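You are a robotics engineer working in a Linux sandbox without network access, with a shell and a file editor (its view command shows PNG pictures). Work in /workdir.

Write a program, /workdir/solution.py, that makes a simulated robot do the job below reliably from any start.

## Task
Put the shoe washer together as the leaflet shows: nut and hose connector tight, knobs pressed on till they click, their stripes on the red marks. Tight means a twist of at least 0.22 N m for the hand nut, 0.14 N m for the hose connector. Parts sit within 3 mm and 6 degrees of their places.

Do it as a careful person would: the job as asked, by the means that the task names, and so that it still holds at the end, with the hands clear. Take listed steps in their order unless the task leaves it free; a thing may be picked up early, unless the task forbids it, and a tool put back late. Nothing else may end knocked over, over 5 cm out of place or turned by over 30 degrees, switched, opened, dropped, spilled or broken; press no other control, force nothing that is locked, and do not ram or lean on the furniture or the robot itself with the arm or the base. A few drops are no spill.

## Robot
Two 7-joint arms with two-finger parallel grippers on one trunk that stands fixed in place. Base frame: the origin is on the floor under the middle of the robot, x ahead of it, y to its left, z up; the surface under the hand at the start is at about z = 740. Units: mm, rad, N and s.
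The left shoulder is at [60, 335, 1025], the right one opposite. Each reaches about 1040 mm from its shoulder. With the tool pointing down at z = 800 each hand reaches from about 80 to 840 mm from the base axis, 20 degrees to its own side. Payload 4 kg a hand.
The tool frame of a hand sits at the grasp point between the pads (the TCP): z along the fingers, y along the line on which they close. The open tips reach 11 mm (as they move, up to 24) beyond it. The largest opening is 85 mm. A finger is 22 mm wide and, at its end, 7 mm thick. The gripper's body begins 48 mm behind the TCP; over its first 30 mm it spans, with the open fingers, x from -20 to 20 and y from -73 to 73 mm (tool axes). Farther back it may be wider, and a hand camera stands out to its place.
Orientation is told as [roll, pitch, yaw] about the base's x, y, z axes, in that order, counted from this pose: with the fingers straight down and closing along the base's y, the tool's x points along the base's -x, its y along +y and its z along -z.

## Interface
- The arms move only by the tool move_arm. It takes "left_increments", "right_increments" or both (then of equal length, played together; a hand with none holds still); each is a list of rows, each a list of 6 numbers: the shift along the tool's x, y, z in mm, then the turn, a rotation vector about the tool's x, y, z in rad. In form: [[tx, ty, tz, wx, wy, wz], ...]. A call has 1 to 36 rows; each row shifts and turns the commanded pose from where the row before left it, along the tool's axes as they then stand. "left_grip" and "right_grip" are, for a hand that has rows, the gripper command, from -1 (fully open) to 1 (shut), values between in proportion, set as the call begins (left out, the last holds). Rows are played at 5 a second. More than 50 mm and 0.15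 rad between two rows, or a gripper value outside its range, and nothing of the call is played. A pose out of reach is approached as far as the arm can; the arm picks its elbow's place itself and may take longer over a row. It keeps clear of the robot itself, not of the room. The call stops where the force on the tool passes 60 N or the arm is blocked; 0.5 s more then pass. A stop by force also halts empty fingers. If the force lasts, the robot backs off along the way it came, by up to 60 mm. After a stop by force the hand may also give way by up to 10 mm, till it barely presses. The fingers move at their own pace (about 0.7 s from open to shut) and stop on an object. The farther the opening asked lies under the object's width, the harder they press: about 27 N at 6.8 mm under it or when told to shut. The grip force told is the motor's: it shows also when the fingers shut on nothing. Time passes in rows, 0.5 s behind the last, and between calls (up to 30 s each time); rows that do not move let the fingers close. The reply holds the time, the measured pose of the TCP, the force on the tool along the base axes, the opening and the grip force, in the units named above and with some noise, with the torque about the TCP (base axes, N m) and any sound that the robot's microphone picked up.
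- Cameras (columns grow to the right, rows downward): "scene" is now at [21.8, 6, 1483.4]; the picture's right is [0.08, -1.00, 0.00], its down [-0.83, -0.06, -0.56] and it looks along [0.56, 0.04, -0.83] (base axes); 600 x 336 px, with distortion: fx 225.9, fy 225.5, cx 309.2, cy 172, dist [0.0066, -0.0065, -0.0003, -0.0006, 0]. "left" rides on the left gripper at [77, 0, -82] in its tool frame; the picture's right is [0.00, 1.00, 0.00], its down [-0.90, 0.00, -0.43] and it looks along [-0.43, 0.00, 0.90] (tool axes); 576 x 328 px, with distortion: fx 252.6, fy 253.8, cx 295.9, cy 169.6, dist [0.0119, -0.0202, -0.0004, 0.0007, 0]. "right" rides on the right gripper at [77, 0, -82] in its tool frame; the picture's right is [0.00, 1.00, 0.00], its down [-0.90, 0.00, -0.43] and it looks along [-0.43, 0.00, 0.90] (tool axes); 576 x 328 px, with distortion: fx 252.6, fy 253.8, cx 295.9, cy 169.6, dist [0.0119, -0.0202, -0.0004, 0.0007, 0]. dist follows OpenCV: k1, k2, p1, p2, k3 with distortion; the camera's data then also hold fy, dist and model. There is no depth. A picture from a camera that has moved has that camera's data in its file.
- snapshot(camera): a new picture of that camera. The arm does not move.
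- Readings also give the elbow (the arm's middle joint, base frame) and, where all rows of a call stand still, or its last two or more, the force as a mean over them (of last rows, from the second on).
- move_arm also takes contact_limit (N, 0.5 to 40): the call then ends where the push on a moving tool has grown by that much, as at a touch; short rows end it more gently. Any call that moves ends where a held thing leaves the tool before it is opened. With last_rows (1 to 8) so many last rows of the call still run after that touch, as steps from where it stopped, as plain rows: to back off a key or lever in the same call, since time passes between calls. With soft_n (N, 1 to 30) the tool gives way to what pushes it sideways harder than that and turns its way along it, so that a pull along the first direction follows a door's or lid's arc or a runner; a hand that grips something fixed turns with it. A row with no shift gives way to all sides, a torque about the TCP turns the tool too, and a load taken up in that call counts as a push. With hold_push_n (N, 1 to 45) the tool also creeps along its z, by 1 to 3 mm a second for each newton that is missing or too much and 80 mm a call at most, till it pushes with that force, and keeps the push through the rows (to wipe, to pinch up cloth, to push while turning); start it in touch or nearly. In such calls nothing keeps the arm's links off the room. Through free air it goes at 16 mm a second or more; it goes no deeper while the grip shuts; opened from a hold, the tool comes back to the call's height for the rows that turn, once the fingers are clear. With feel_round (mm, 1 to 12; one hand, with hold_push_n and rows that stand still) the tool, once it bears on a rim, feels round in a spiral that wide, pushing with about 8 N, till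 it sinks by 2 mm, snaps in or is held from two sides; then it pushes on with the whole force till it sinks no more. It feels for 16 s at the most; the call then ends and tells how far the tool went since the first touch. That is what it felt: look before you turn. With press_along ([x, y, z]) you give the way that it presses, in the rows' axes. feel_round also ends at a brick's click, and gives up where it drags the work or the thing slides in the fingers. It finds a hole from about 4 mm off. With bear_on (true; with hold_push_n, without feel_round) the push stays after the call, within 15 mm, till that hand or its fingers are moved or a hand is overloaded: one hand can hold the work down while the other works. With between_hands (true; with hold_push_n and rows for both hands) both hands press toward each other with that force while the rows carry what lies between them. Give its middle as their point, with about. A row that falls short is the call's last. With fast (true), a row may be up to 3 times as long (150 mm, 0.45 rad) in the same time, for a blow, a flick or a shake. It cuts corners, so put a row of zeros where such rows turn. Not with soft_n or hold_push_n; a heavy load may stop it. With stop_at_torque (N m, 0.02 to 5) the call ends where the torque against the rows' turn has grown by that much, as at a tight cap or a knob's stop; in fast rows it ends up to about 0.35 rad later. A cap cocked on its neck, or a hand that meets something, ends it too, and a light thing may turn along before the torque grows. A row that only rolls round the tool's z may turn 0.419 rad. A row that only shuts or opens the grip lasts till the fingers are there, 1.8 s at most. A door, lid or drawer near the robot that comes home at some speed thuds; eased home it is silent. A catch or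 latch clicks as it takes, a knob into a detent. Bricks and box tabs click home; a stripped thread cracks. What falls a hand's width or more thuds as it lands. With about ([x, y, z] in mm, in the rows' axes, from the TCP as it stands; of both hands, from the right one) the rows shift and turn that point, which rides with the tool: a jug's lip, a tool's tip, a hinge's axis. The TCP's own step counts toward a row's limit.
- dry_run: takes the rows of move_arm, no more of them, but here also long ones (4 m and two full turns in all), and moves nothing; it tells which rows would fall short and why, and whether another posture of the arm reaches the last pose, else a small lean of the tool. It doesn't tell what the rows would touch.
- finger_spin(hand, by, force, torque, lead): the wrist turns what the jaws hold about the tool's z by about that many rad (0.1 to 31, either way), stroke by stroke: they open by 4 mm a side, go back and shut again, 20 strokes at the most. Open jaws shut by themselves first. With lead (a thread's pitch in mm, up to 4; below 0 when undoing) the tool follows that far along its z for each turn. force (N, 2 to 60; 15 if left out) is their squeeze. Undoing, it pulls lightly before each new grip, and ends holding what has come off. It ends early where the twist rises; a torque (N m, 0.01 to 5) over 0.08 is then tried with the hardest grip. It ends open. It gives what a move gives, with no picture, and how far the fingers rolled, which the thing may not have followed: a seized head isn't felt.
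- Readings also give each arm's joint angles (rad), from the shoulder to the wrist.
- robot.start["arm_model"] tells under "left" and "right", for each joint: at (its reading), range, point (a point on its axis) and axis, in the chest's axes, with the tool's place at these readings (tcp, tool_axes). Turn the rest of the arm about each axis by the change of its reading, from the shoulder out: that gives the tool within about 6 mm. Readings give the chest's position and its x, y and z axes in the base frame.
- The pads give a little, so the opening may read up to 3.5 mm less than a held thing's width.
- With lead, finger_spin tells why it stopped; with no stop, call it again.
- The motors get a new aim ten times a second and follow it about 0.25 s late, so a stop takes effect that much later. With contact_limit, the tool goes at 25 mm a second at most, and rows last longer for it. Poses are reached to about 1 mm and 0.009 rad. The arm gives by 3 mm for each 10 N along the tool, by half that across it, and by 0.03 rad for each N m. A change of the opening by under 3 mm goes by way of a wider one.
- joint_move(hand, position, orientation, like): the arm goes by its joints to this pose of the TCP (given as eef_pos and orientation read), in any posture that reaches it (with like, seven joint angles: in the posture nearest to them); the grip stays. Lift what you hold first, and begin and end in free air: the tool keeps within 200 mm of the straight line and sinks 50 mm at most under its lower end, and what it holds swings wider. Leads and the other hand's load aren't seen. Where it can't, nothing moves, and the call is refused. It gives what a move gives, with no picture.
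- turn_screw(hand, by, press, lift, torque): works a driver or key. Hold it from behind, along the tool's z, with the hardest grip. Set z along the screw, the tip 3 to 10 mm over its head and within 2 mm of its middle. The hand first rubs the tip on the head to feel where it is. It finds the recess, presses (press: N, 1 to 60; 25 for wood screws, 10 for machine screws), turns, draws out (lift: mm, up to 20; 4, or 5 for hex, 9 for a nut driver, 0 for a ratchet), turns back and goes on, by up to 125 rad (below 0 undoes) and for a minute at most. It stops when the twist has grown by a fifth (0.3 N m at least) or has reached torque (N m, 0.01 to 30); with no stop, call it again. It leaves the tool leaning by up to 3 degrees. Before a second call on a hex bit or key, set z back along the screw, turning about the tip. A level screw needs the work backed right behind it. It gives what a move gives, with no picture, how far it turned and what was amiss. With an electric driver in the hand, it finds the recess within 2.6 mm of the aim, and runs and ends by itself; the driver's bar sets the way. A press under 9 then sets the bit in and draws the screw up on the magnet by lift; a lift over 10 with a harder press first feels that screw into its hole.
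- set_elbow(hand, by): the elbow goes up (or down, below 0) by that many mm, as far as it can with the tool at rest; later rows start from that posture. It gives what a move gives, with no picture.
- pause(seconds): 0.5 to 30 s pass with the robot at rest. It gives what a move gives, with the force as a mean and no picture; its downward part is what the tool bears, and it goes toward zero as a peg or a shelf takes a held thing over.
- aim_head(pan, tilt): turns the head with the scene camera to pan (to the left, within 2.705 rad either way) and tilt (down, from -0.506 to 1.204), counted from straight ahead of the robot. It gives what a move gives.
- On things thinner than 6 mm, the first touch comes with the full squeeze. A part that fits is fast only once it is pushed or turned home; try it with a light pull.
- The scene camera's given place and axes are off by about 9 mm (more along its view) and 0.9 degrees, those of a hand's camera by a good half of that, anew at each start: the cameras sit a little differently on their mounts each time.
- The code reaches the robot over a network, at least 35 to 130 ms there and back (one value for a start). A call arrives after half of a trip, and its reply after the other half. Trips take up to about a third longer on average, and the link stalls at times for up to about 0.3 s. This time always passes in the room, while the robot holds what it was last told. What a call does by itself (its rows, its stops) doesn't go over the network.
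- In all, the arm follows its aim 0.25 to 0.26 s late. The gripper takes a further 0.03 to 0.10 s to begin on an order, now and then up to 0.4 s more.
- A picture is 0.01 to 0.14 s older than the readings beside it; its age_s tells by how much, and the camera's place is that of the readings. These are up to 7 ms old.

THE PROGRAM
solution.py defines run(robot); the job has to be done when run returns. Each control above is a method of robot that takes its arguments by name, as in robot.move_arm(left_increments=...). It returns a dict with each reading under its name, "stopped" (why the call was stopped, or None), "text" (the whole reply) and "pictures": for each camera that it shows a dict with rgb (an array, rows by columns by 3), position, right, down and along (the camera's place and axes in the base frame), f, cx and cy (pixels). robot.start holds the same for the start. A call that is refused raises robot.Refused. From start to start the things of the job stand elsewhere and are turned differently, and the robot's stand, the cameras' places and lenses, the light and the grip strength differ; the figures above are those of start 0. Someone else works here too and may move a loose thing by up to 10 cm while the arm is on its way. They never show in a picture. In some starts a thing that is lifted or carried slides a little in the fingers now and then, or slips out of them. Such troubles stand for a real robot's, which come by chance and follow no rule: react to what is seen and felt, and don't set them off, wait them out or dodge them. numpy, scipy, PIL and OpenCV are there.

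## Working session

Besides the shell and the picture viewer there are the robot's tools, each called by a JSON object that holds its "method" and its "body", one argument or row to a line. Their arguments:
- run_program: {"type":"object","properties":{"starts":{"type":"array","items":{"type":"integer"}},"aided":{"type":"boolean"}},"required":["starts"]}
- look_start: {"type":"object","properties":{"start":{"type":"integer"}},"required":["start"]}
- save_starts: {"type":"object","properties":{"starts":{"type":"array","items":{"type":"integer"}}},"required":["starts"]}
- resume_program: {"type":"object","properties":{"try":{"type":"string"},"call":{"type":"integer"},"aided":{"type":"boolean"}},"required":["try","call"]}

Start 0 reads:
time: 0.0
left_eef_pos: [427.4, 169.8, 1095.7]
left_orientation: [0.0, 0.0, 0.0]
left_ft_force: [-0.2, 0.6, -0.6]
left_wrist_torque: [-0.02, 0.0, 0.03]
left_opening: 85.1
left_grasp_force: 0.1
left_joint angles: [-0.066, 0.267, -0.637, 1.443, 0.159, 1.482, 2.574]
left_elbow: [166.3, 342.1, 1432.7]
right_eef_pos: [410.1, -208.1, 1142.5]
right_orientation: [0.002, -0.002, 0.0]
right_ft_force: [-0.3, -0.3, -0.1]
right_wrist_torque: [0.02, 0.01, -0.03]
right_opening: 85.5
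right_grasp_force: 0.0
right_joint angles: [-0.38, 0.229, -0.925, 1.382, 0.182, 1.618, 2.618]
right_elbow: [140.6, -371.8, 1436.8]
chest position: [0.2, -0.2, 1024.9]
chest axes: [[1.0, -0.0002, 0.0], [0.0002, 1.0, 0.0], [0.0, 0.0, 1.0]]
head pan, tilt: [0.077, 0.979]
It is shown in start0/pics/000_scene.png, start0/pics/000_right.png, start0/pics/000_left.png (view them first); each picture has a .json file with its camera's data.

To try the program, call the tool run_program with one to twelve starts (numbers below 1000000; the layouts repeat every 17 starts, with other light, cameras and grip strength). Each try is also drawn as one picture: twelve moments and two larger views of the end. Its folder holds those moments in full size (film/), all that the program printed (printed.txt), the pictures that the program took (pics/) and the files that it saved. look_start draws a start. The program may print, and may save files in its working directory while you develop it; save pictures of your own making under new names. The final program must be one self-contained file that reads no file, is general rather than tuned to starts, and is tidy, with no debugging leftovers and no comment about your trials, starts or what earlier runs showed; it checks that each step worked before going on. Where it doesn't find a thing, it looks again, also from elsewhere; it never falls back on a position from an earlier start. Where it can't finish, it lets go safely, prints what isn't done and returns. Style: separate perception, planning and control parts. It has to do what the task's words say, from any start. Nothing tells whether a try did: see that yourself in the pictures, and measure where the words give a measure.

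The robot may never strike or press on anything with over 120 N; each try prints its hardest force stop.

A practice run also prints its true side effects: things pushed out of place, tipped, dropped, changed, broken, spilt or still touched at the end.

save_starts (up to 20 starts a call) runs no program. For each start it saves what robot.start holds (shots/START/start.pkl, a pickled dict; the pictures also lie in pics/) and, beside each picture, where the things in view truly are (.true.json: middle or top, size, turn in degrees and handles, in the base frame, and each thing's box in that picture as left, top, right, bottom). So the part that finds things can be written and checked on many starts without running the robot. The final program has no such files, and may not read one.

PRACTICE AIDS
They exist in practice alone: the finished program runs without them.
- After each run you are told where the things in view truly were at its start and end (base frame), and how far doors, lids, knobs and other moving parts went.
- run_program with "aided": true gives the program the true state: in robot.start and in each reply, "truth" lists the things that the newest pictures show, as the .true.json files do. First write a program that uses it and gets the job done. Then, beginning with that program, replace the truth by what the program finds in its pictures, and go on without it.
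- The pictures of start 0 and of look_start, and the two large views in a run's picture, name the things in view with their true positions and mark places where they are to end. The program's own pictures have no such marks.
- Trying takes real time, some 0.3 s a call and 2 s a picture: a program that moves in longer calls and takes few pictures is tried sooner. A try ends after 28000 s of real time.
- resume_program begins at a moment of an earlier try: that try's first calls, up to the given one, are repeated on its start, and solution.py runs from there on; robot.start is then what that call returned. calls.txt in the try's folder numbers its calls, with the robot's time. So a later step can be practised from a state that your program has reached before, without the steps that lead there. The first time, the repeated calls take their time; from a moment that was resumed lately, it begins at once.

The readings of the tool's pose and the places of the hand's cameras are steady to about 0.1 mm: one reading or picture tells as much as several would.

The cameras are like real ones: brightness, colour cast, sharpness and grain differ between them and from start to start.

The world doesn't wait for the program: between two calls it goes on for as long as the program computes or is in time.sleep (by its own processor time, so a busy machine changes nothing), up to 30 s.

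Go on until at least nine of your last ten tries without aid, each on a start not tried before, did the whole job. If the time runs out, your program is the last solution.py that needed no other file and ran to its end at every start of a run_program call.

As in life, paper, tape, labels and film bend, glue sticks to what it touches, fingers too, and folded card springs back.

```bash
cd /workdir; ls -la . start0 start0/pics; cat start0/pics/*.json; nproc; free -g
```

```text
.:
total 16
drwxr-xr-x  4 agent agent 4096 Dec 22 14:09 .
drwxr-xr-x 22 root  root  4096 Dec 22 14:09 ..
drwxr-xr-x  2 agent agent 4096 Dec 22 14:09 pics
drwxr-xr-x  3 agent agent 4096 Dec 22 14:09 start0

start0:
total 12
drwxr-xr-x 3 agent agent 4096 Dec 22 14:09 .
drwxr-xr-x 4 agent agent 4096 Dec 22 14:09 ..
drwxr-xr-x 2 agent agent 4096 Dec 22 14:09 pics

start0/pics:
total 824
drwxr-xr-x 2 agent agent   4096 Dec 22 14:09 .
drwxr-xr-x 3 agent agent   4096 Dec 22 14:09 ..
-rw-r--r-- 1 agent agent    273 Jan  1  1970 000_left.json
-rw-r--r-- 1 agent agent 269943 Jan  1  1970 000_left.png
-rw-r--r-- 1 agent agent    268 Jan  1  1970 000_right.json
-rw-r--r-- 1 agent agent 268232 Jan  1  1970 000_right.png
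-rw-r--r-- 1 agent agent    273 Jan  1  1970 000_scene.json
-rw-r--r-- 1 agent agent 281571 Jan  1  1970 000_scene.png
{"position": [350.4, 170.0, 1176.1], "right": [0.001, 1.0, -0.0005], "down": [0.9025, -0.0008, 0.4308], "along": [0.4308, -0.0009, -0.9025], "f": 252.6, "cx": 295.9, "cy": 169.6, "fy": 253.8, "dist": [0.0119, -0.0202, -0.0004, 0.0007, 0], "model": "radial", "age_s": 0.033}{"position": [334.1, -208.4, 1224.0], "right": [0.002, 1.0, 0.0008], "down": [0.9019, -0.0021, 0.432], "along": [0.432, -0.0, -0.9019], "f": 252.6, "cx": 295.9, "cy": 169.6, "fy": 253.8, "dist": [0.0119, -0.0202, -0.0004, 0.0007, 0], "model": "radial", "age_s": 0.037}{"position": [21.8, 6.0, 1483.4], "right": [0.0764, -0.9971, 0.0], "down": [-0.8278, -0.0634, -0.5575], "along": [0.5558, 0.0426, -0.8302], "f": 225.9, "cx": 309.2, "cy": 172.0, "fy": 225.5, "dist": [0.0066, -0.0065, -0.0003, -0.0006, 0], "model": "radial", "age_s": 0.021}2
               total        used        free      shared  buff/cache   available
Mem:               3           0           3           0           0           3
Swap:              0           0           0
```

View /workdir/start0/pics/000_scene.png

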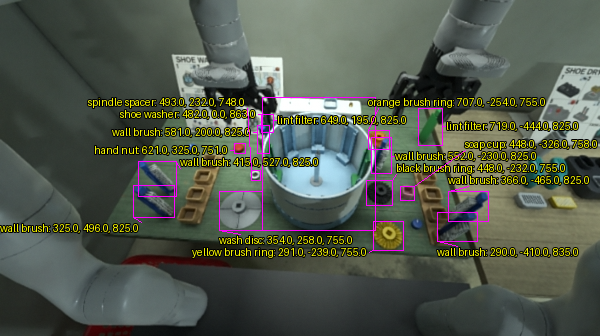

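View /workdir/start0/pics/000_right.png

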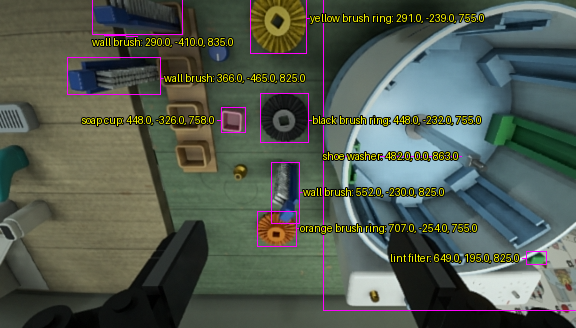

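View /workdir/start0/pics/000_left.png

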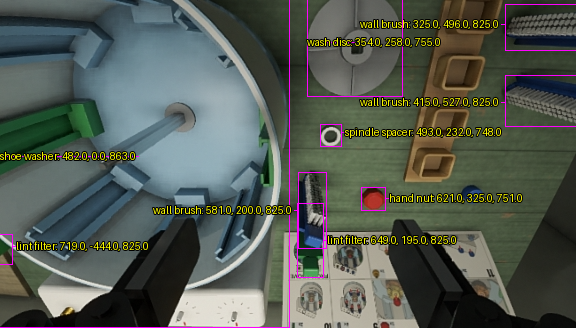

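{"method": "save_starts", "body": {
  "starts": [0,1,2,3,4,5,6,7,8,9,10,11,12,13,14,15,16]
}}

```text
shots/0: start.pkl, pics/000_scene.true.json, pics/000_right.true.json, pics/000_left.true.json
shots/1: start.pkl, pics/000_scene.true.json, pics/000_right.true.json, pics/000_left.true.json
shots/2: start.pkl, pics/000_scene.true.json, pics/000_right.true.json, pics/000_left.true.json
shots/3: start.pkl, pics/000_scene.true.json, pics/000_right.true.json, pics/000_left.true.json
shots/4: start.pkl, pics/000_scene.true.json, pics/000_right.true.json, pics/000_left.true.json
shots/5: start.pkl, pics/000_scene.true.json, pics/000_right.true.json, pics/000_left.true.json
shots/6: start.pkl, pics/000_scene.true.json, pics/000_right.true.json, pics/000_left.true.json
shots/7: start.pkl, pics/000_scene.true.json, pics/000_right.true.json, pics/000_left.true.json
shots/8: start.pkl, pics/000_scene.true.json, pics/000_right.true.json, pics/000_left.true.json
shots/9: start.pkl, pics/000_scene.true.json, pics/000_right.true.json, pics/000_left.true.json
shots/10: start.pkl, pics/000_scene.true.json, pics/000_right.true.json, pics/000_left.true.json
shots/11: start.pkl, pics/000_scene.true.json, pics/000_right.true.json, pics/000_left.true.json
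shots/12: start.pkl, pics/000_scene.true.json, pics/000_right.true.json, pics/000_left.true.json
shots/13: start.pkl, pics/000_scene.true.json, pics/000_right.true.json, pics/000_left.true.json
shots/14: start.pkl, pics/000_scene.true.json, pics/000_right.true.json, pics/000_left.true.json
shots/15: start.pkl, pics/000_scene.true.json, pics/000_right.true.json, pics/000_left.true.json
shots/16: start.pkl, pics/000_scene.true.json, pics/000_right.true.json, pics/000_left.true.json
```

```bash
cd /workdir; ls -R shots | head -40; ls pics | head; python3 -c "import sys; print(sys.version); import cv2, scipy, numpy; print(cv2.__version__, scipy.__version__, numpy.__version__)"; pip list 2>/dev/null | head -50
```

```text
shots:
0
1
10
11
12
13
14
15
16
2
3
4
5
6
7
8
9

shots/0:
pics
start.pkl

shots/0/pics:
000_left.json
000_left.png
000_left.true.json
000_right.json
000_right.png
000_right.true.json
000_scene.json
000_scene.png
000_scene.true.json

shots/1:
pics
start.pkl

shots/1/pics:
000_left.json
3.13.15 (main, Aug  5 2026, 12:25:43) [GCC 15.3.0]
4.12.0 1.16.1 2.3.5
```

```bash
cd /workdir; cat shots/0/pics/000_scene.true.json; echo; python3 -c "
import pickle
d=pickle.load(open('shots/0/start.pkl','rb'))
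for k,v in d.items():
    if k=='pictures':
        for c,p in v.items(): print(c,{a:(b if a!='rgb' else b.shape) for a,b in p.items()})
    else: print(k,':',v)
"
```

```text
{"time_s": 0.0, "things": [{"name": "shoe washer", "centre": [482.0, 0.0, 863.0], "size": [318.0, 381.0, 247.0], "yaw": -90.0, "tilt": 0, "foot_top_z": [740.0, 987.0], "box": [262, 97, 375, 230]}, {"name": "wall brush", "centre": [415.0, 527.0, 825.0], "size": [40.0, 32.0, 171.0], "yaw": 37.0, "tilt": 0, "foot_top_z": [740.0, 911.0], "box": [138, 161, 176, 196]}, {"name": "wall brush", "centre": [325.0, 496.0, 825.0], "size": [40.0, 32.0, 171.0], "yaw": -11.0, "tilt": 0, "foot_top_z": [740.0, 911.0], "box": [133, 185, 174, 217]}, {"name": "lint filter", "centre": [649.0, 195.0, 825.0], "size": [40.0, 22.0, 171.0], "yaw": 89.0, "tilt": 0, "foot_top_z": [740.0, 911.0], "box": [261, 114, 273, 132]}, {"name": "wall brush", "centre": [581.0, 200.0, 825.0], "size": [40.0, 32.0, 171.0], "yaw": -111.0, "tilt": 0, "foot_top_z": [740.0, 911.0], "box": [257, 125, 269, 153]}, {"name": "wall brush", "centre": [290.0, -410.0, 835.0], "size": [40.0, 32.0, 171.0], "yaw": -90.0, "tilt": 0, "foot_top_z": [750.0, 921.0], "box": [437, 212, 477, 241]}, {"name": "wall brush", "centre": [366.0, -465.0, 825.0], "size": [40.0, 32.0, 171.0], "yaw": 172.0, "tilt": 0, "foot_top_z": [740.0, 911.0], "box": [448, 191, 488, 221]}, {"name": "lint filter", "centre": [719.0, -444.0, 825.0], "size": [40.0, 22.0, 171.0], "yaw": 17.0, "tilt": 0, "foot_top_z": [740.0, 911.0], "box": [418, 108, 442, 145]}, {"name": "wall brush", "centre": [552.0, -230.0, 825.0], "size": [40.0, 32.0, 171.0], "yaw": -35.0, "tilt": 0, "foot_top_z": [740.0, 911.0], "box": [371, 137, 391, 173]}, {"name": "wash disc", "centre": [354.0, 258.0, 755.0], "size":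 [144.0, 144.0, 30.0], "yaw": -86.0, "tilt": 0, "foot_top_z": [740.0, 770.0], "box": [219, 191, 262, 230]}, {"name": "black brush ring", "centre": [448.0, -232.0, 755.0], "size": [88.0, 88.0, 30.0], "yaw": -80.0, "tilt": 0, "foot_top_z": [740.0, 770.0], "box": [366, 180, 392, 205]}, {"name": "orange brush ring", "centre": [707.0, -254.0, 755.0], "size": [88.0, 88.0, 30.0], "yaw": 86.0, "tilt": 0, "foot_top_z": [740.0, 770.0], "box": [368, 130, 389, 149]}, {"name": "spindle spacer", "centre": [493.0, 232.0, 748.0], "size": [34.0, 34.0, 16.0], "yaw": -99.0, "tilt": 0, "foot_top_z": [740.0, 756.0], "box": [251, 170, 260, 180]}, {"name": "yellow brush ring", "centre": [291.0, -239.0, 755.0], "size": [88.0, 88.0, 30.0], "yaw": -35.0, "tilt": 0, "foot_top_z": [740.0, 770.0], "box": [373, 221, 403, 250]}, {"name": "soap cup", "centre": [448.0, -326.0, 758.0], "size": [36.0, 36.0, 36.0], "yaw": -97.0, "tilt": 0, "foot_top_z": [740.0, 776.0], "box": [400, 186, 414, 200]}, {"name": "hand nut", "centre": [621.0, 325.0, 751.0], "size": [42.0, 42.0, 23.0], "yaw": 168.0, "tilt": 0, "foot_top_z": [740.0, 763.0], "box": [234, 143, 245, 153]}]}
stopped : None
text : time: 0.0
left_eef_pos: [427.4, 169.8, 1095.7]
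left_orientation: [0.0, 0.0, 0.0]
left_ft_force: [-0.2, 0.6, -0.6]
left_wrist_torque: [-0.02, 0.0, 0.03]
left_opening: 85.1
left_grasp_force: 0.1
left_joint angles: [-0.066, 0.267, -0.637, 1.443, 0.159, 1.482, 2.574]
left_elbow: [166.3, 342.1, 1432.7]
right_eef_pos: [410.1, -208.1, 1142.5]
right_orientation: [0.002, -0.002, 0.0]
right_ft_force: [-0.3, -0.3, -0.1]
right_wrist_torque: [0.02, 0.01, -0.03]
right_opening: 85.5
right_grasp_force: 0.0
right_joint angles: [-0.38, 0.229, -0.925, 1.382, 0.182, 1.618, 2.618]
right_elbow: [140.6, -371.8, 1436.8]
chest position: [0.2, -0.2, 1024.9]
chest axes: [[1.0, -0.0002, 0.0], [0.0002, 1.0, 0.0], [0.0, 0.0, 1.0]]
head pan, tilt: [0.077, 0.979]
time : 0.0
left_eef_pos : [427.4, 169.8, 1095.7]
left_orientation : [0.0, 0.0, 0.0]
left_ft_force : [-0.2, 0.6, -0.6]
left_wrist_torque : [-0.02, 0.0, 0.03]
left_opening : 85.1
left_grasp_force : 0.1
left_joint angles : [-0.066, 0.267, -0.637, 1.443, 0.159, 1.482, 2.574]
left_elbow : [166.3, 342.1, 1432.7]
right_eef_pos : [410.1, -208.1, 1142.5]
right_orientation : [0.002, -0.002, 0.0]
right_ft_force : [-0.3, -0.3, -0.1]
right_wrist_torque : [0.02, 0.01, -0.03]
right_opening : 85.5
right_grasp_force : 0.0
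right_joint angles : [-0.38, 0.229, -0.925, 1.382, 0.182, 1.618, 2.618]
right_elbow : [140.6, -371.8, 1436.8]
chest position : [0.2, -0.2, 1024.9]
chest axes : [[1.0, -0.0002, 0.0], [0.0002, 1.0, 0.0], [0.0, 0.0, 1.0]]
head pan, tilt : [0.077, 0.979]
scene {'position': array([  21.8,    6. , 1483.4]), 'right': array([ 0.0764, -0.9971,  0.    ]), 'down': array([-0.8278, -0.0634, -0.5575]), 'along': array([ 0.5558,  0.0426, -0.8302]), 'f': 225.9, 'cx': 309.2, 'cy': 172.0, 'fy': 225.5, 'dist': array([ 0.0066, -0.0065, -0.0003, -0.0006,  0.    ]), 'model': 'radial', 'age_s': 0.021, 'rgb': (336, 600, 3)}
right {'position': array([ 334.1, -208.4, 1224. ]), 'right': array([2.e-03, 1.e+00, 8.e-04]), 'down': array([ 0.9019, -0.0021,  0.432 ]), 'along': array([ 0.432 , -0.    , -0.9019]), 'f': 252.6, 'cx': 295.9, 'cy': 169.6, 'fy': 253.8, 'dist': array([ 0.0119, -0.0202, -0.0004,  0.0007,  0.    ]), 'model': 'radial', 'age_s': 0.037, 'rgb': (328, 576, 3)}
left {'position': array([ 350.4,  170. , 1176.1]), 'right': array([ 1.e-03,  1.e+00, -5.e-04]), 'down': array([ 9.025e-01, -8.000e-04,  4.308e-01]), 'along': array([ 4.308e-01, -9.000e-04, -9.025e-01]), 'f': 252.6, 'cx': 295.9, 'cy': 169.6, 'fy': 253.8, 'dist': array([ 0.0119, -0.0202, -0.0004,  0.0007,  0.    ]), 'model': 'radial', 'age_s': 0.033, 'rgb': (328, 576, 3)}
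arm_model : {'left': {'at': [-0.0672, 0.26704, -0.63757, 1.44374, 0.1583, 1.48266, 2.57436], 'range': [[-3.05433, 3.05433], [-2.19911, 2.19911], [-3.05433, 3.05433], [0.03491, 2.53073], [-3.05433, 3.05433], [-2.04204, 2.04204], [-3.05433, 3.05433]], 'point': [[60.0, 330.0, -128.4], [59.6, 335.4, 0.0], [114.6, 345.4, 202.9], [166.7, 343.8, 406.9], [338.4, 226.9, 389.5], [427.3, 170.0, 380.2], [427.2, 169.9, 212.7]], 'axis': [[0.0, 0.0, -1.0], [-0.0671, 0.9977, 0.0], [0.2632, 0.0177, 0.9646], [0.519, 0.8402, -0.157], [0.8401, -0.5353, -0.088], [0.5374, 0.8433, 0.0], [0.0, -0.0001, -1.0]], 'slides': [False, False, False, False, False, False, False], 'tcp': [427.2, 169.9, 70.7], 'tool_axes': [[-1.0, 0.0001, 0.0], [0.0001, 1.0, -0.0001], [0.0, -0.0001, -1.0]]}, 'right': {'at': [-0.38101, 0.22881, -0.92572, 1.38213, 0.18221, 1.61809, 2.61799], 'range': [[-3.05433, 3.05433], [-2.19911, 2.19911], [-3.05433, 3.05433], [0.03491, 2.53073], [-3.05433, 3.05433], [-2.04204, 2.04204], [-3.05433, 3.05433]], 'point': [[60.0, -330.0, -128.4], [58.0, -335.0, 0.0], [99.9, -358.7, 204.9], [141.1, -371.0, 410.9], [318.2, -261.6, 422.3], [409.8, -208.6, 427.4], [409.9, -208.3, 260.0]], 'axis': [[0.0, 0.0, 1.0], [0.3718, 0.9283, 0.0], [-0.2106, 0.0843, -0.9739], [-0.4989, 0.8475, 0.1813], [-0.8653, -0.499, -0.0488], [-0.4996, 0.8663, 0.0003], [-0.0012, -0.001, 1.0]], 'slides': [False, False, False, False, False, False, False], 'tcp': [410.1, -208.1, 117.9], 'tool_axes': [[-1.0, 0.0005, -0.0012], [0.0005, 1.0, 0.001], [0.0012, 0.001, -1.0]]}}
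```

```bash
cd /workdir; mkdir -p v; python3 -c "
import cv2
for c in ['scene','left','right']:
    im=cv2.imread(f'shots/0/pics/000_{c}.png')
    cv2.imwrite(f'v/s0_{c}.png',cv2.resize(im,None,fx=3,fy=3,interpolation=cv2.INTER_CUBIC))
"
```

```text
(no output)
```

View /workdir/v/s0_scene.png

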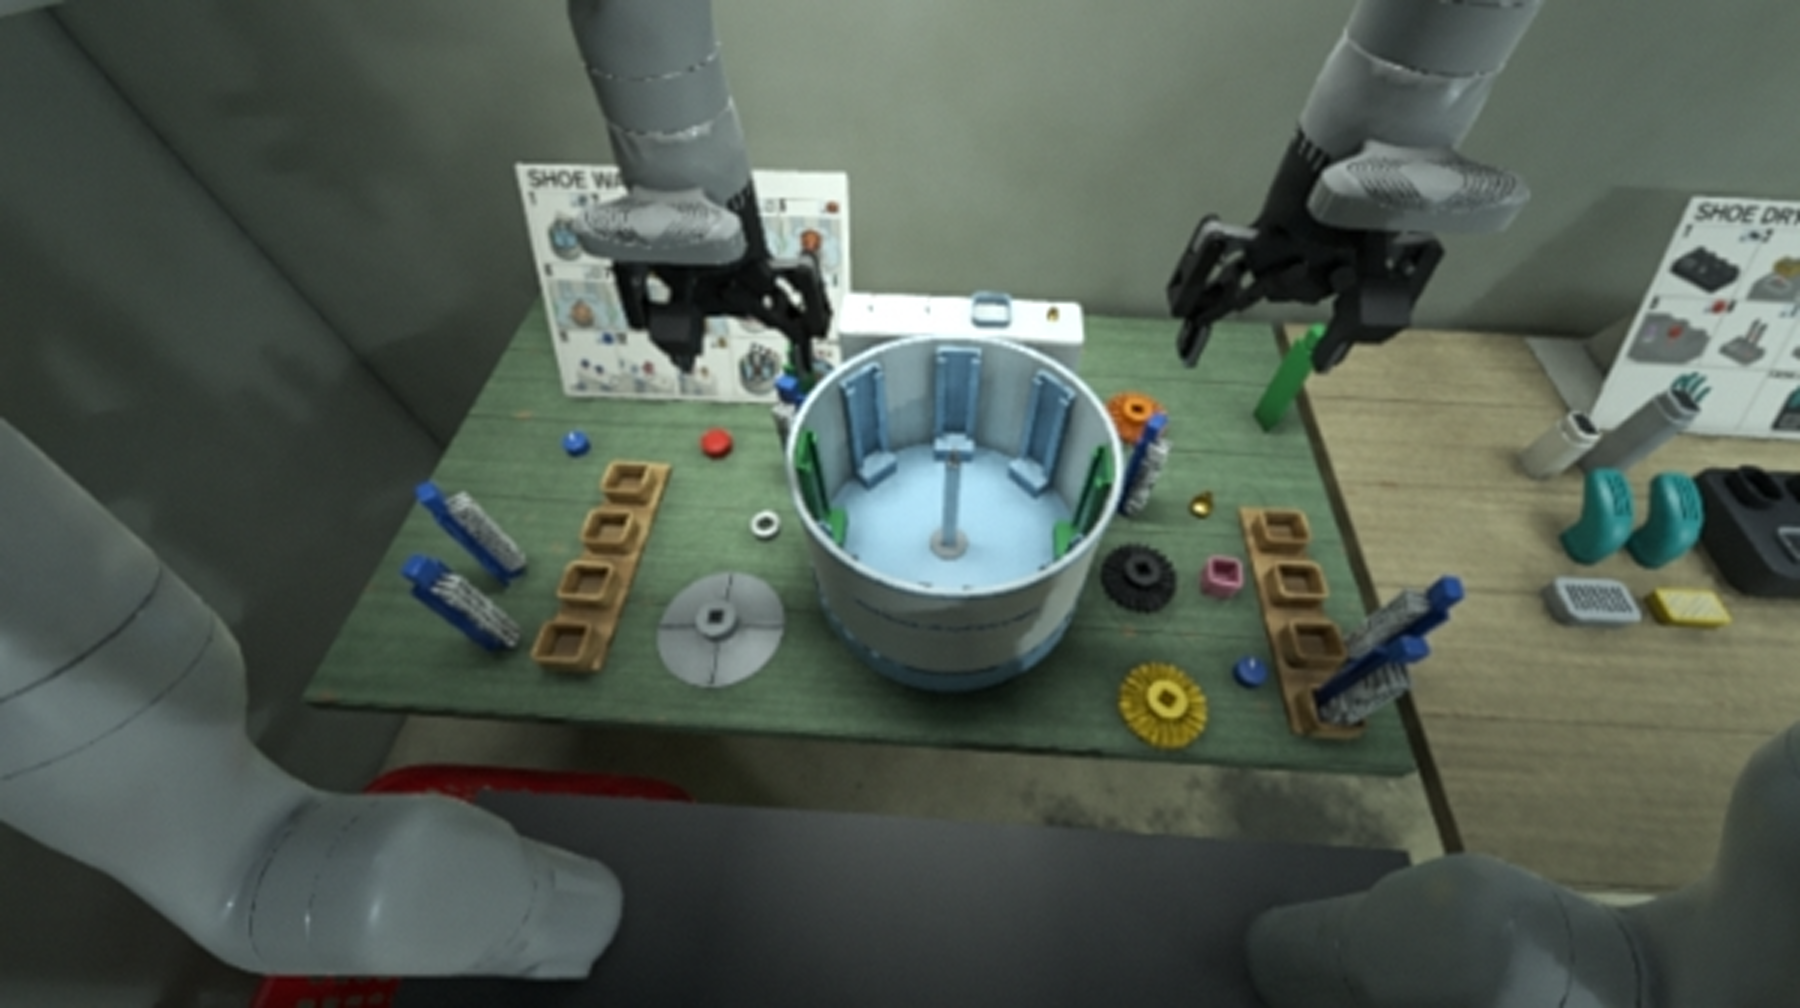

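View /workdir/v/s0_left.png

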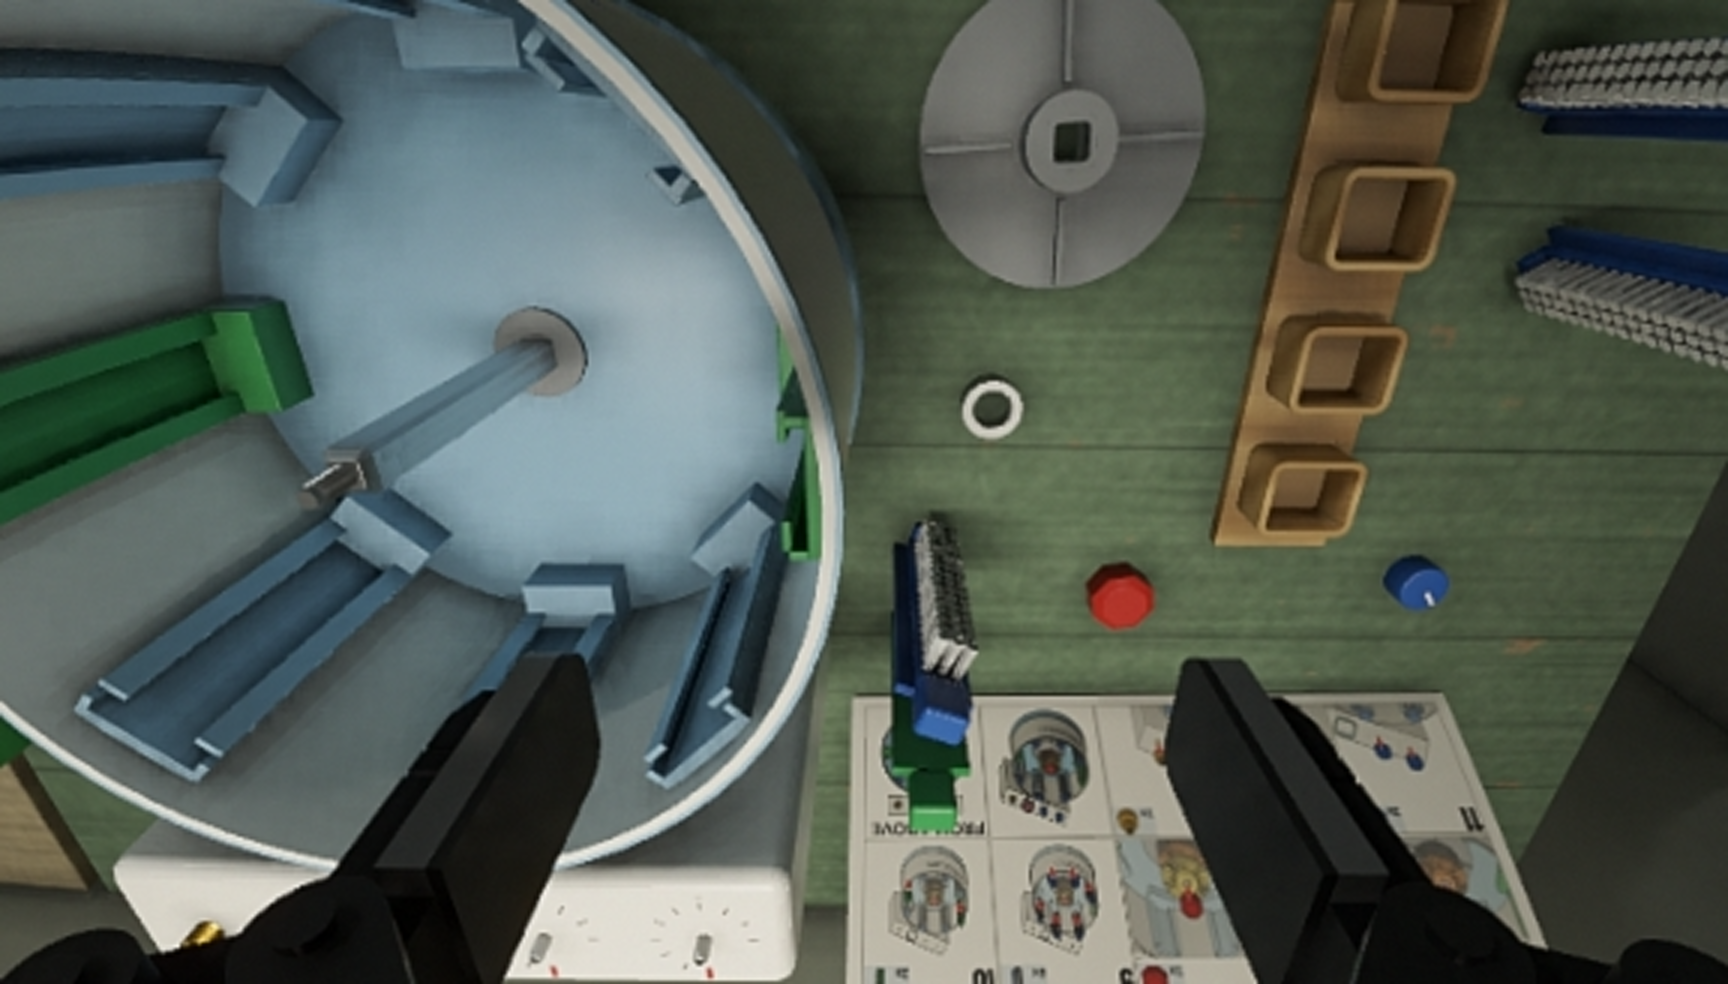

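View /workdir/v/s0_right.png

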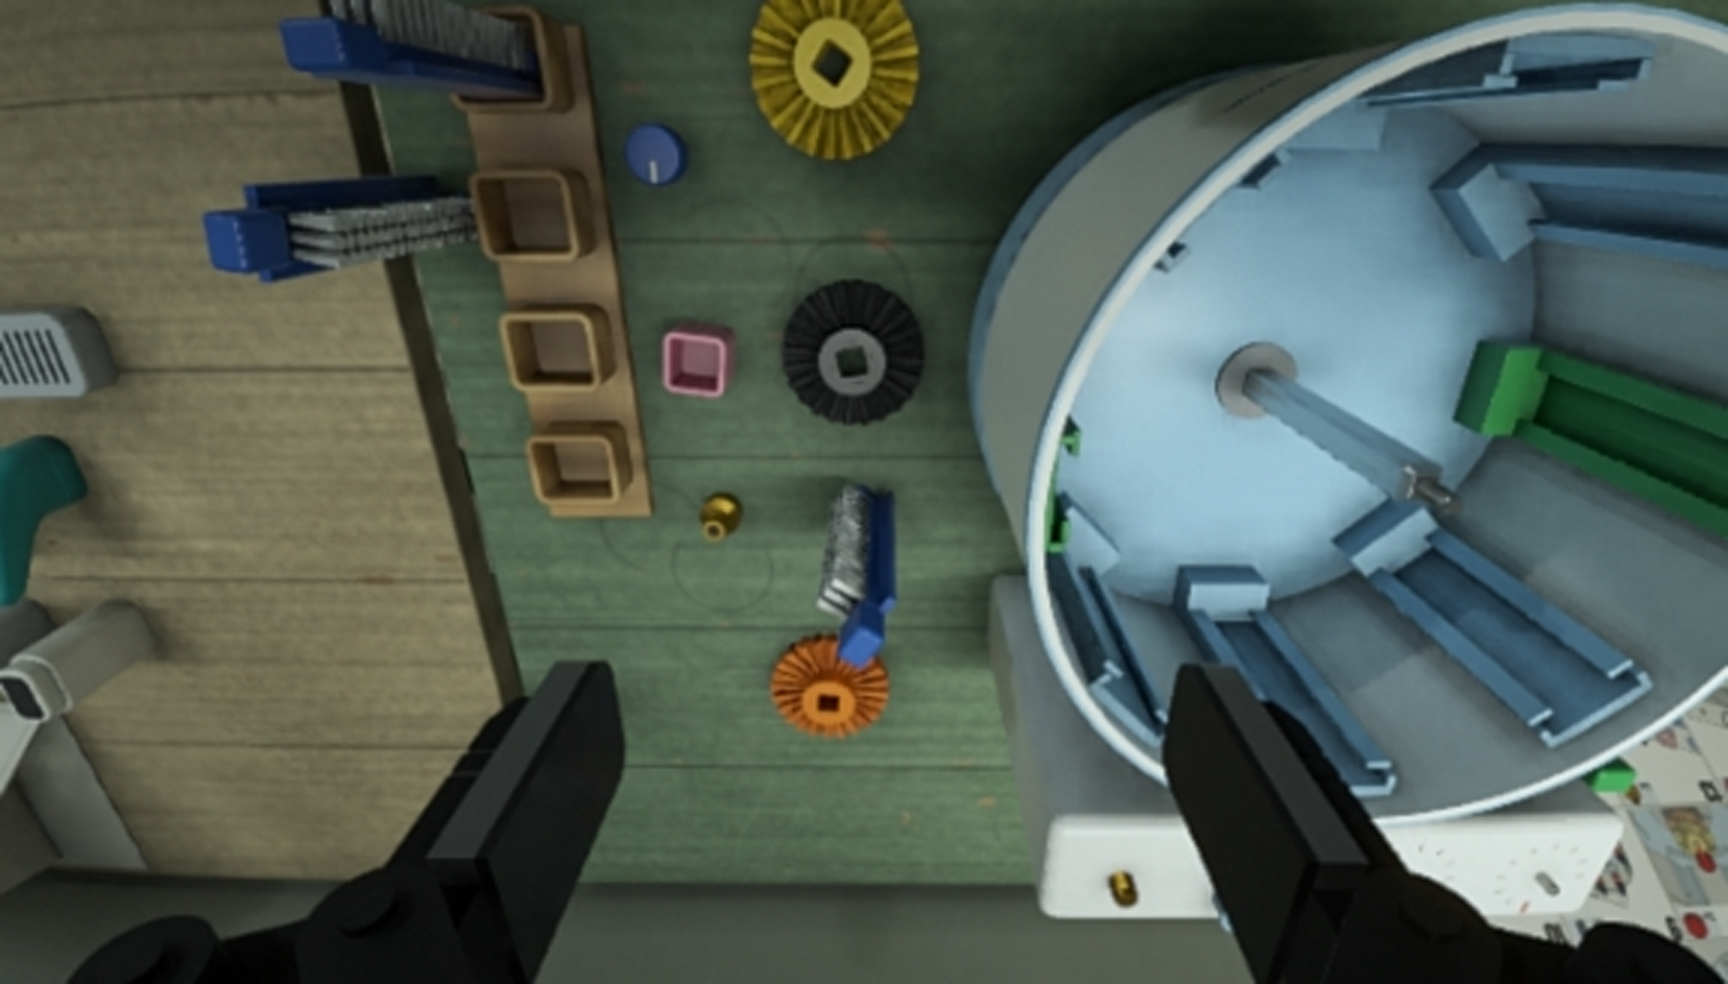

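```bash
cd /workdir; python3 -c "
import cv2, numpy as np
for k,rng in enumerate([range(0,6),range(6,12),range(12,17)]):
    ims=[cv2.resize(cv2.imread(f'shots/{i}/pics/000_scene.png')[30:280,70:530],None,fx=2,fy=2,interpolation=cv2.INTER_CUBIC) for i in rng]
    for im,i in zip(ims,rng): cv2.putText(im,str(i),(10,30),0,1,(0,255,255),2)
    while len(ims)<6: ims.append(ims[0]*0)
    cv2.imwrite(f'v/sheet{k}.png',np.vstack([np.hstack(ims[j:j+2]) for j in (0,2,4)]))
"
python3 -c "
import json,pickle
for i in range(17):
    seen={}
    for c in ['scene','left','right']:
        for t in json.load(open(f'/workdir/shots/{i}/pics/000_{c}.true.json'))['things']:
            seen[(t['name'],tuple(t['centre']))]=t
    d=pickle.load(open(f'/workdir/shots/{i}/start.pkl','rb'))
    print('---',i,d['left_eef_pos'],d['right_eef_pos'],d['chest position'],d['head pan, tilt'])
    for k in sorted(seen):
        t=seen[k]; print('  ',t['name'],t['centre'],t['size'],t['yaw'],t['tilt'],t['foot_top_z'], {a:b for a,b in t.items() if a not in ('name','centre','size','yaw','tilt','foot_top_z','box')} or '')
" > truth_all.txt; head -120 truth_all.txt
```

```text
--- 0 [427.4, 169.8, 1095.7] [410.1, -208.1, 1142.5] [0.2, -0.2, 1024.9] [0.077, 0.979]
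   black brush ring [448.0, -232.0, 755.0] [88.0, 88.0, 30.0] -80.0 0 [740.0, 770.0] 
   hand nut [621.0, 325.0, 751.0] [42.0, 42.0, 23.0] 168.0 0 [740.0, 763.0] 
   lint filter [649.0, 195.0, 825.0] [40.0, 22.0, 171.0] 89.0 0 [740.0, 911.0] 
   lint filter [719.0, -444.0, 825.0] [40.0, 22.0, 171.0] 17.0 0 [740.0, 911.0] 
   orange brush ring [707.0, -254.0, 755.0] [88.0, 88.0, 30.0] 86.0 0 [740.0, 770.0] 
   shoe washer [482.0, 0.0, 863.0] [318.0, 381.0, 247.0] -90.0 0 [740.0, 987.0] 
   soap cup [448.0, -326.0, 758.0] [36.0, 36.0, 36.0] -97.0 0 [740.0, 776.0] 
   spindle spacer [493.0, 232.0, 748.0] [34.0, 34.0, 16.0] -99.0 0 [740.0, 756.0] 
   wall brush [290.0, -410.0, 835.0] [40.0, 32.0, 171.0] -90.0 0 [750.0, 921.0] 
   wall brush [325.0, 496.0, 825.0] [40.0, 32.0, 171.0] -11.0 0 [740.0, 911.0] 
   wall brush [366.0, -465.0, 825.0] [40.0, 32.0, 171.0] 172.0 0 [740.0, 911.0] 
   wall brush [415.0, 527.0, 825.0] [40.0, 32.0, 171.0] 37.0 0 [740.0, 911.0] 
   wall brush [552.0, -230.0, 825.0] [40.0, 32.0, 171.0] -35.0 0 [740.0, 911.0] 
   wall brush [581.0, 200.0, 825.0] [40.0, 32.0, 171.0] -111.0 0 [740.0, 911.0] 
   wash disc [354.0, 258.0, 755.0] [144.0, 144.0, 30.0] -86.0 0 [740.0, 770.0] 
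   yellow brush ring [291.0, -239.0, 755.0] [88.0, 88.0, 30.0] -35.0 0 [740.0, 770.0] 
--- 1 [420.3, 186.4, 1141.0] [409.1, -209.9, 1147.1] [-0.1, 0.1, 1024.8] [0.108, 0.962]
   black brush ring [440.0, -230.0, 755.0] [88.0, 88.0, 30.0] -101.0 0 [740.0, 770.0] 
   lint filter [622.0, 351.0, 825.0] [40.0, 22.0, 171.0] 118.0 0 [740.0, 911.0] 
   lint filter [774.0, -263.0, 825.0] [40.0, 22.0, 171.0] 13.0 0 [740.0, 911.0] 
   orange brush ring [569.0, -258.0, 755.0] [88.0, 88.0, 30.0] -94.0 0 [740.0, 770.0] 
   shoe washer [465.0, 13.0, 863.0] [318.0, 381.0, 247.0] -87.0 0 [740.0, 987.0] 
   soap cup [702.0, -188.0, 758.0] [36.0, 36.0, 36.0] 177.0 0 [740.0, 776.0] 
   spindle spacer [456.0, 263.0, 748.0] [34.0, 34.0, 16.0] -77.0 0 [740.0, 756.0] 
   spindle spacer [583.0, 252.0, 748.0] [34.0, 34.0, 16.0] 153.0 0 [740.0, 756.0] 
   wall brush [419.0, -416.0, 835.0] [40.0, 32.0, 171.0] -125.0 0 [750.0, 921.0] 
   wall brush [424.0, 521.0, 825.0] [40.0, 32.0, 171.0] 51.0 0 [740.0, 911.0] 
   wall brush [482.0, -349.0, 825.0] [40.0, 32.0, 171.0] -79.0 0 [740.0, 911.0] 
   wall brush [536.0, 415.0, 835.0] [40.0, 32.0, 171.0] -90.0 0 [750.0, 921.0] 
   wall brush [636.0, -308.0, 756.0] [40.0, 32.0, 171.0] -16.0 90 [740.0, 772.0] 
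   wall brush [676.0, 422.0, 825.0] [40.0, 32.0, 171.0] -35.0 0 [740.0, 911.0] 
   wash disc [345.0, 289.0, 755.0] [144.0, 144.0, 30.0] 88.0 0 [740.0, 770.0] 
   yellow brush ring [314.0, -264.0, 755.0] [88.0, 88.0, 30.0] -87.0 0 [740.0, 770.0] 
--- 2 [359.6, 110.2, 1162.0] [390.5, -243.5, 1145.0] [-0.0, -0.0, 1024.7] [-0.136, 1.016]
   black brush ring [400.0, -300.0, 755.0] [88.0, 88.0, 30.0] -90.0 0 [740.0, 770.0] 
   hand nut [576.0, 152.0, 751.0] [42.0, 42.0, 23.0] -62.0 0 [740.0, 763.0] 
   lint filter [370.0, -523.0, 825.0] [40.0, 22.0, 171.0] 33.0 0 [740.0, 911.0] 
   lint filter [660.0, 133.0, 825.0] [40.0, 22.0, 171.0] 116.0 0 [740.0, 911.0] 
   orange brush ring [553.0, -306.0, 755.0] [88.0, 88.0, 30.0] -97.0 0 [740.0, 770.0] 
   shoe washer [409.0, -65.0, 863.0] [318.0, 381.0, 247.0] -94.0 0 [740.0, 987.0] 
   spindle spacer [342.0, 442.0, 748.0] [34.0, 34.0, 16.0] -113.0 0 [740.0, 756.0] 
   spindle spacer [422.0, 206.0, 748.0] [34.0, 34.0, 16.0] -66.0 0 [740.0, 756.0] 
   wall brush [240.0, -526.0, 825.0] [40.0, 32.0, 171.0] 103.0 0 [740.0, 911.0] 
   wall brush [288.0, -415.0, 825.0] [40.0, 32.0, 171.0] -33.0 0 [740.0, 911.0] 
   wall brush [494.0, 476.0, 825.0] [40.0, 32.0, 171.0] 71.0 0 [740.0, 911.0] 
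   wall brush [538.0, 258.0, 825.0] [40.0, 32.0, 171.0] -23.0 0 [740.0, 911.0] 
   wall brush [571.0, 319.0, 825.0] [40.0, 32.0, 171.0] -103.0 0 [740.0, 911.0] 
   wall brush [652.0, -397.0, 825.0] [40.0, 32.0, 171.0] 86.0 0 [740.0, 911.0] 
   wash disc [296.0, 207.0, 755.0] [144.0, 144.0, 30.0] -97.0 0 [740.0, 770.0] 
   yellow brush ring [290.0, -308.0, 755.0] [88.0, 88.0, 30.0] 80.0 0 [740.0, 770.0] 
--- 3 [351.0, 134.9, 1162.4] [506.1, -197.7, 1053.8] [-0.1, -0.1, 1024.7] [0.026, 0.866]
   black brush ring [552.0, -293.0, 755.0] [88.0, 88.0, 30.0] -92.0 0 [740.0, 770.0] 
   lint filter [494.0, 434.0, 825.0] [40.0, 22.0, 171.0] -80.0 0 [740.0, 911.0] 
   lint filter [642.0, -391.0, 825.0] [40.0, 22.0, 171.0] 58.0 0 [740.0, 911.0] 
   orange brush ring [767.0, -316.0, 755.0] [88.0, 88.0, 30.0] 47.0 0 [740.0, 770.0] 
   shoe washer [570.0, -56.0, 863.0] [318.0, 381.0, 247.0] -92.0 0 [740.0, 987.0] 
   soap cup [789.0, -418.0, 758.0] [36.0, 36.0, 36.0] -26.0 0 [740.0, 776.0] 
   spindle spacer [579.0, 219.0, 748.0] [34.0, 34.0, 16.0] -139.0 0 [740.0, 756.0] 
   spindle spacer [843.0, 77.0, 748.0] [34.0, 34.0, 16.0] -74.0 0 [740.0, 756.0] 
   wall brush [433.0, 490.0, 825.0] [40.0, 32.0, 171.0] 4.0 0 [740.0, 911.0] 
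   wall brush [453.0, -382.0, 825.0] [40.0, 32.0, 171.0] 102.0 0 [740.0, 911.0] 
   wall brush [585.0, 432.0, 825.0] [40.0, 32.0, 171.0] 13.0 0 [740.0, 911.0] 
   wall brush [632.0, -287.0, 825.0] [40.0, 32.0, 171.0] -85.0 0 [740.0, 911.0] 
   wall brush [640.0, -527.0, 825.0] [40.0, 32.0, 171.0] 68.0 0 [740.0, 911.0] 
   wall brush [780.0, 385.0, 788.0] [40.0, 32.0, 171.0] 38.0 65 [730.0, 846.0] 
   wash disc [454.0, 203.0, 755.0] [144.0, 144.0, 30.0] -94.0 0 [740.0, 770.0] 
   yellow brush ring [424.0, -297.0, 755.0] [88.0, 88.0, 30.0] -92.0 0 [740.0, 770.0] 
--- 4 [414.7, 198.1, 1140.0] [413.5, -200.8, 1136.3] [-0.1, 0.1, 1024.8] [-0.068, 0.948]
   black brush ring [448.0, -278.0, 755.0] [88.0, 88.0, 30.0] -97.0 0 [740.0, 770.0] 
   lint filter [310.0, -477.0, 825.0] [40.0, 22.0, 171.0] -153.0 0 [740.0, 911.0] 
   lint filter [499.0, 498.0, 825.0] [40.0, 22.0, 171.0] -119.0 0 [740.0, 911.0] 
   orange brush ring [561.0, -259.0, 755.0] [88.0, 88.0, 30.0] -90.0 0 [740.0, 770.0] 
   shoe washer [471.0, 10.0, 863.0] [318.0, 381.0, 247.0] -92.0 0 [740.0, 987.0] 
   soap cup [761.0, -174.0, 758.0] [36.0, 36.0, 36.0] 48.0 0 [740.0, 776.0] 
   spindle spacer [304.0, 510.0, 748.0] [34.0, 34.0, 16.0] 179.0 0 [740.0, 756.0] 
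   spindle spacer [434.0, 231.0, 748.0] [34.0, 34.0, 16.0] -66.0 0 [740.0, 756.0] 
   wall brush [315.0, -397.0, 835.0] [40.0, 32.0, 171.0] -92.0 0 [750.0, 921.0] 
   wall brush [483.0, 254.0, 756.0] [40.0, 32.0, 171.0] -17.0 90 [740.0, 772.0] 
   wall brush [576.0, 498.0, 825.0] [40.0, 32.0, 171.0] 163.0 0 [740.0, 911.0] 
   wall brush [577.0, 256.0, 755.0] [40.0, 32.0, 171.0] 24.0 90 [731.0, 779.0] 
   wall brush [677.0, -222.0, 755.0] [40.0, 32.0, 171.0] 180.0 90 [731.0, 779.0] 
   wall brush [754.0, -349.0, 825.0] [40.0, 32.0, 171.0] 29.0 0 [740.0, 911.0] 
   wash disc [342.0, 265.0, 755.0] [144.0, 144.0, 30.0] -90.0 0 [740.0, 770.0] 
   yellow brush ring [326.0, -224.0, 755.0] [88.0, 88.0, 30.0] -95.0 0 [740.0, 770.0] 
--- 5 [427.7, 169.3, 1103.8] [488.4, -238.2, 1062.5] [0.1, 0.0, 1024.8] [0.044, 0.995]
   black brush ring [395.0, -248.0, 755.0] [88.0, 88.0, 30.0] -14.0 0 [740.0, 770.0] 
   lint filter [484.0, -476.0, 825.0] [40.0, 22.0, 171.0] -48.0 0 [740.0, 911.0] 
   lint filter [581.0, 364.0, 825.0] [40.0, 22.0, 171.0] 168.0 0 [740.0, 911.0] 
   orange brush ring [529.0, -244.0, 755.0] [88.0, 88.0, 30.0] -95.0 0 [740.0, 770.0] 
   shoe washer [436.0, 1.0, 863.0] [318.0, 381.0, 247.0] -86.0 0 [740.0, 987.0] 
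   soap cup [582.0, -338.0, 758.0] [36.0, 36.0, 36.0] 64.0 0 [740.0, 776.0] 
   spindle spacer [456.0, 332.0, 748.0] [34.0, 34.0, 16.0] -12.0 0 [740.0, 756.0] 
   spindle spacer [484.0, 271.0, 748.0] [34.0, 34.0, 16.0] 145.0 0 [740.0, 756.0] 
   wall brush [263.0, -474.0, 825.0] [40.0, 32.0, 171.0] -144.0 0 [740.0, 911.0] 
   wall brush [416.0, 633.0, 755.0] [40.0, 32.0, 171.0] -144.0 90 [731.0, 779.0] 
   wall brush [433.0, 531.0, 756.0] [40.0, 32.0, 171.0] -149.0 90 [740.0, 772.0] 
   wall brush [532.0, 419.0, 835.0] [40.0, 32.0, 171.0] 86.0 0 [750.0, 921.0] 
   wall brush [600.0, -399.0, 825.0] [40.0, 32.0, 171.0] 12.0 0 [740.0, 911.0] 
   wall brush [684.0, -341.0, 825.0] [40.0, 32.0, 171.0] 143.0 0 [740.0, 911.0] 
   wash disc [337.0, 279.0, 755.0] [144.0, 144.0, 30.0] -83.0 0 [740.0, 770.0] 
   yellow brush ring [255.0, -232.0, 755.0] [88.0, 88.0, 30.0] -86.0 0 [740.0, 770.0] 
--- 6 [429.4, 164.3, 1081.5] [423.4, -179.1, 1151.7] [-0.1, -0.1, 1024.7] [0.11, 1.044]
   black brush ring [405.0, -228.0, 755.0] [88.0, 88.0, 30.0] 103.0 0 [740.0, 770.0] 
   lint filter [386.0, 525.0, 825.0] [40.0, 22.0, 171.0] -42.0 0 [740.0, 911.0] 
   lint filter [740.0, -131.0, 825.0] [40.0, 22.0, 171.0] 91.0 0 [740.0, 911.0] 
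   orange brush ring [543.0, -287.0, 755.0] [88.0, 88.0, 30.0] -124.0 0 [740.0, 770.0] 
   shoe washer [432.0, 0.0, 863.0] [318.0, 381.0, 247.0] -90.0 0 [740.0, 987.0] 
   soap cup [270.0, -333.0, 758.0] [36.0, 36.0, 36.0] -70.0 0 [740.0, 776.0] 
   spindle spacer [474.0, 218.0, 748.0] [34.0, 34.0, 16.0] -23.0 0 [740.0, 756.0] 
   spindle spacer [608.0, 480.0, 748.0] [34.0, 34.0, 16.0] 87.0 0 [740.0, 756.0] 
   wall brush [316.0, 516.0, 825.0] [40.0, 32.0, 171.0] 38.0 0 [740.0, 911.0] 
   wall brush [367.0, -332.0, 825.0] [40.0, 32.0, 171.0] -113.0 0 [740.0, 911.0] 
   wall brush [396.0, -471.0, 825.0] [40.0, 32.0, 171.0] 157.0 0 [740.0, 911.0] 
   wall brush [583.0, 202.0, 825.0] [40.0, 32.0, 171.0] 104.0 0 [740.0, 911.0] 
   wall brush [611.0, 375.0, 825.0] [40.0, 32.0, 171.0] -40.0 0 [740.0, 911.0] 
   wall brush [680.0, -299.0, 825.0] [40.0, 32.0, 171.0] 16.0 0 [740.0, 911.0] 
   wash disc [297.0, 272.0, 755.0] [144.0, 144.0, 30.0] -75.0 0 [740.0, 770.0] 
   yellow brush ring [269.0, -237.0, 755.0] [88.0, 88.0, 30.0] 84.0 0 [740.0, 770.0] 
--- 7 [408.0, 212.1, 1105.1] [361.1, -105.8, 1159.6] [0.1, -0.0, 1024.9] [-0.026, 1.021]
```

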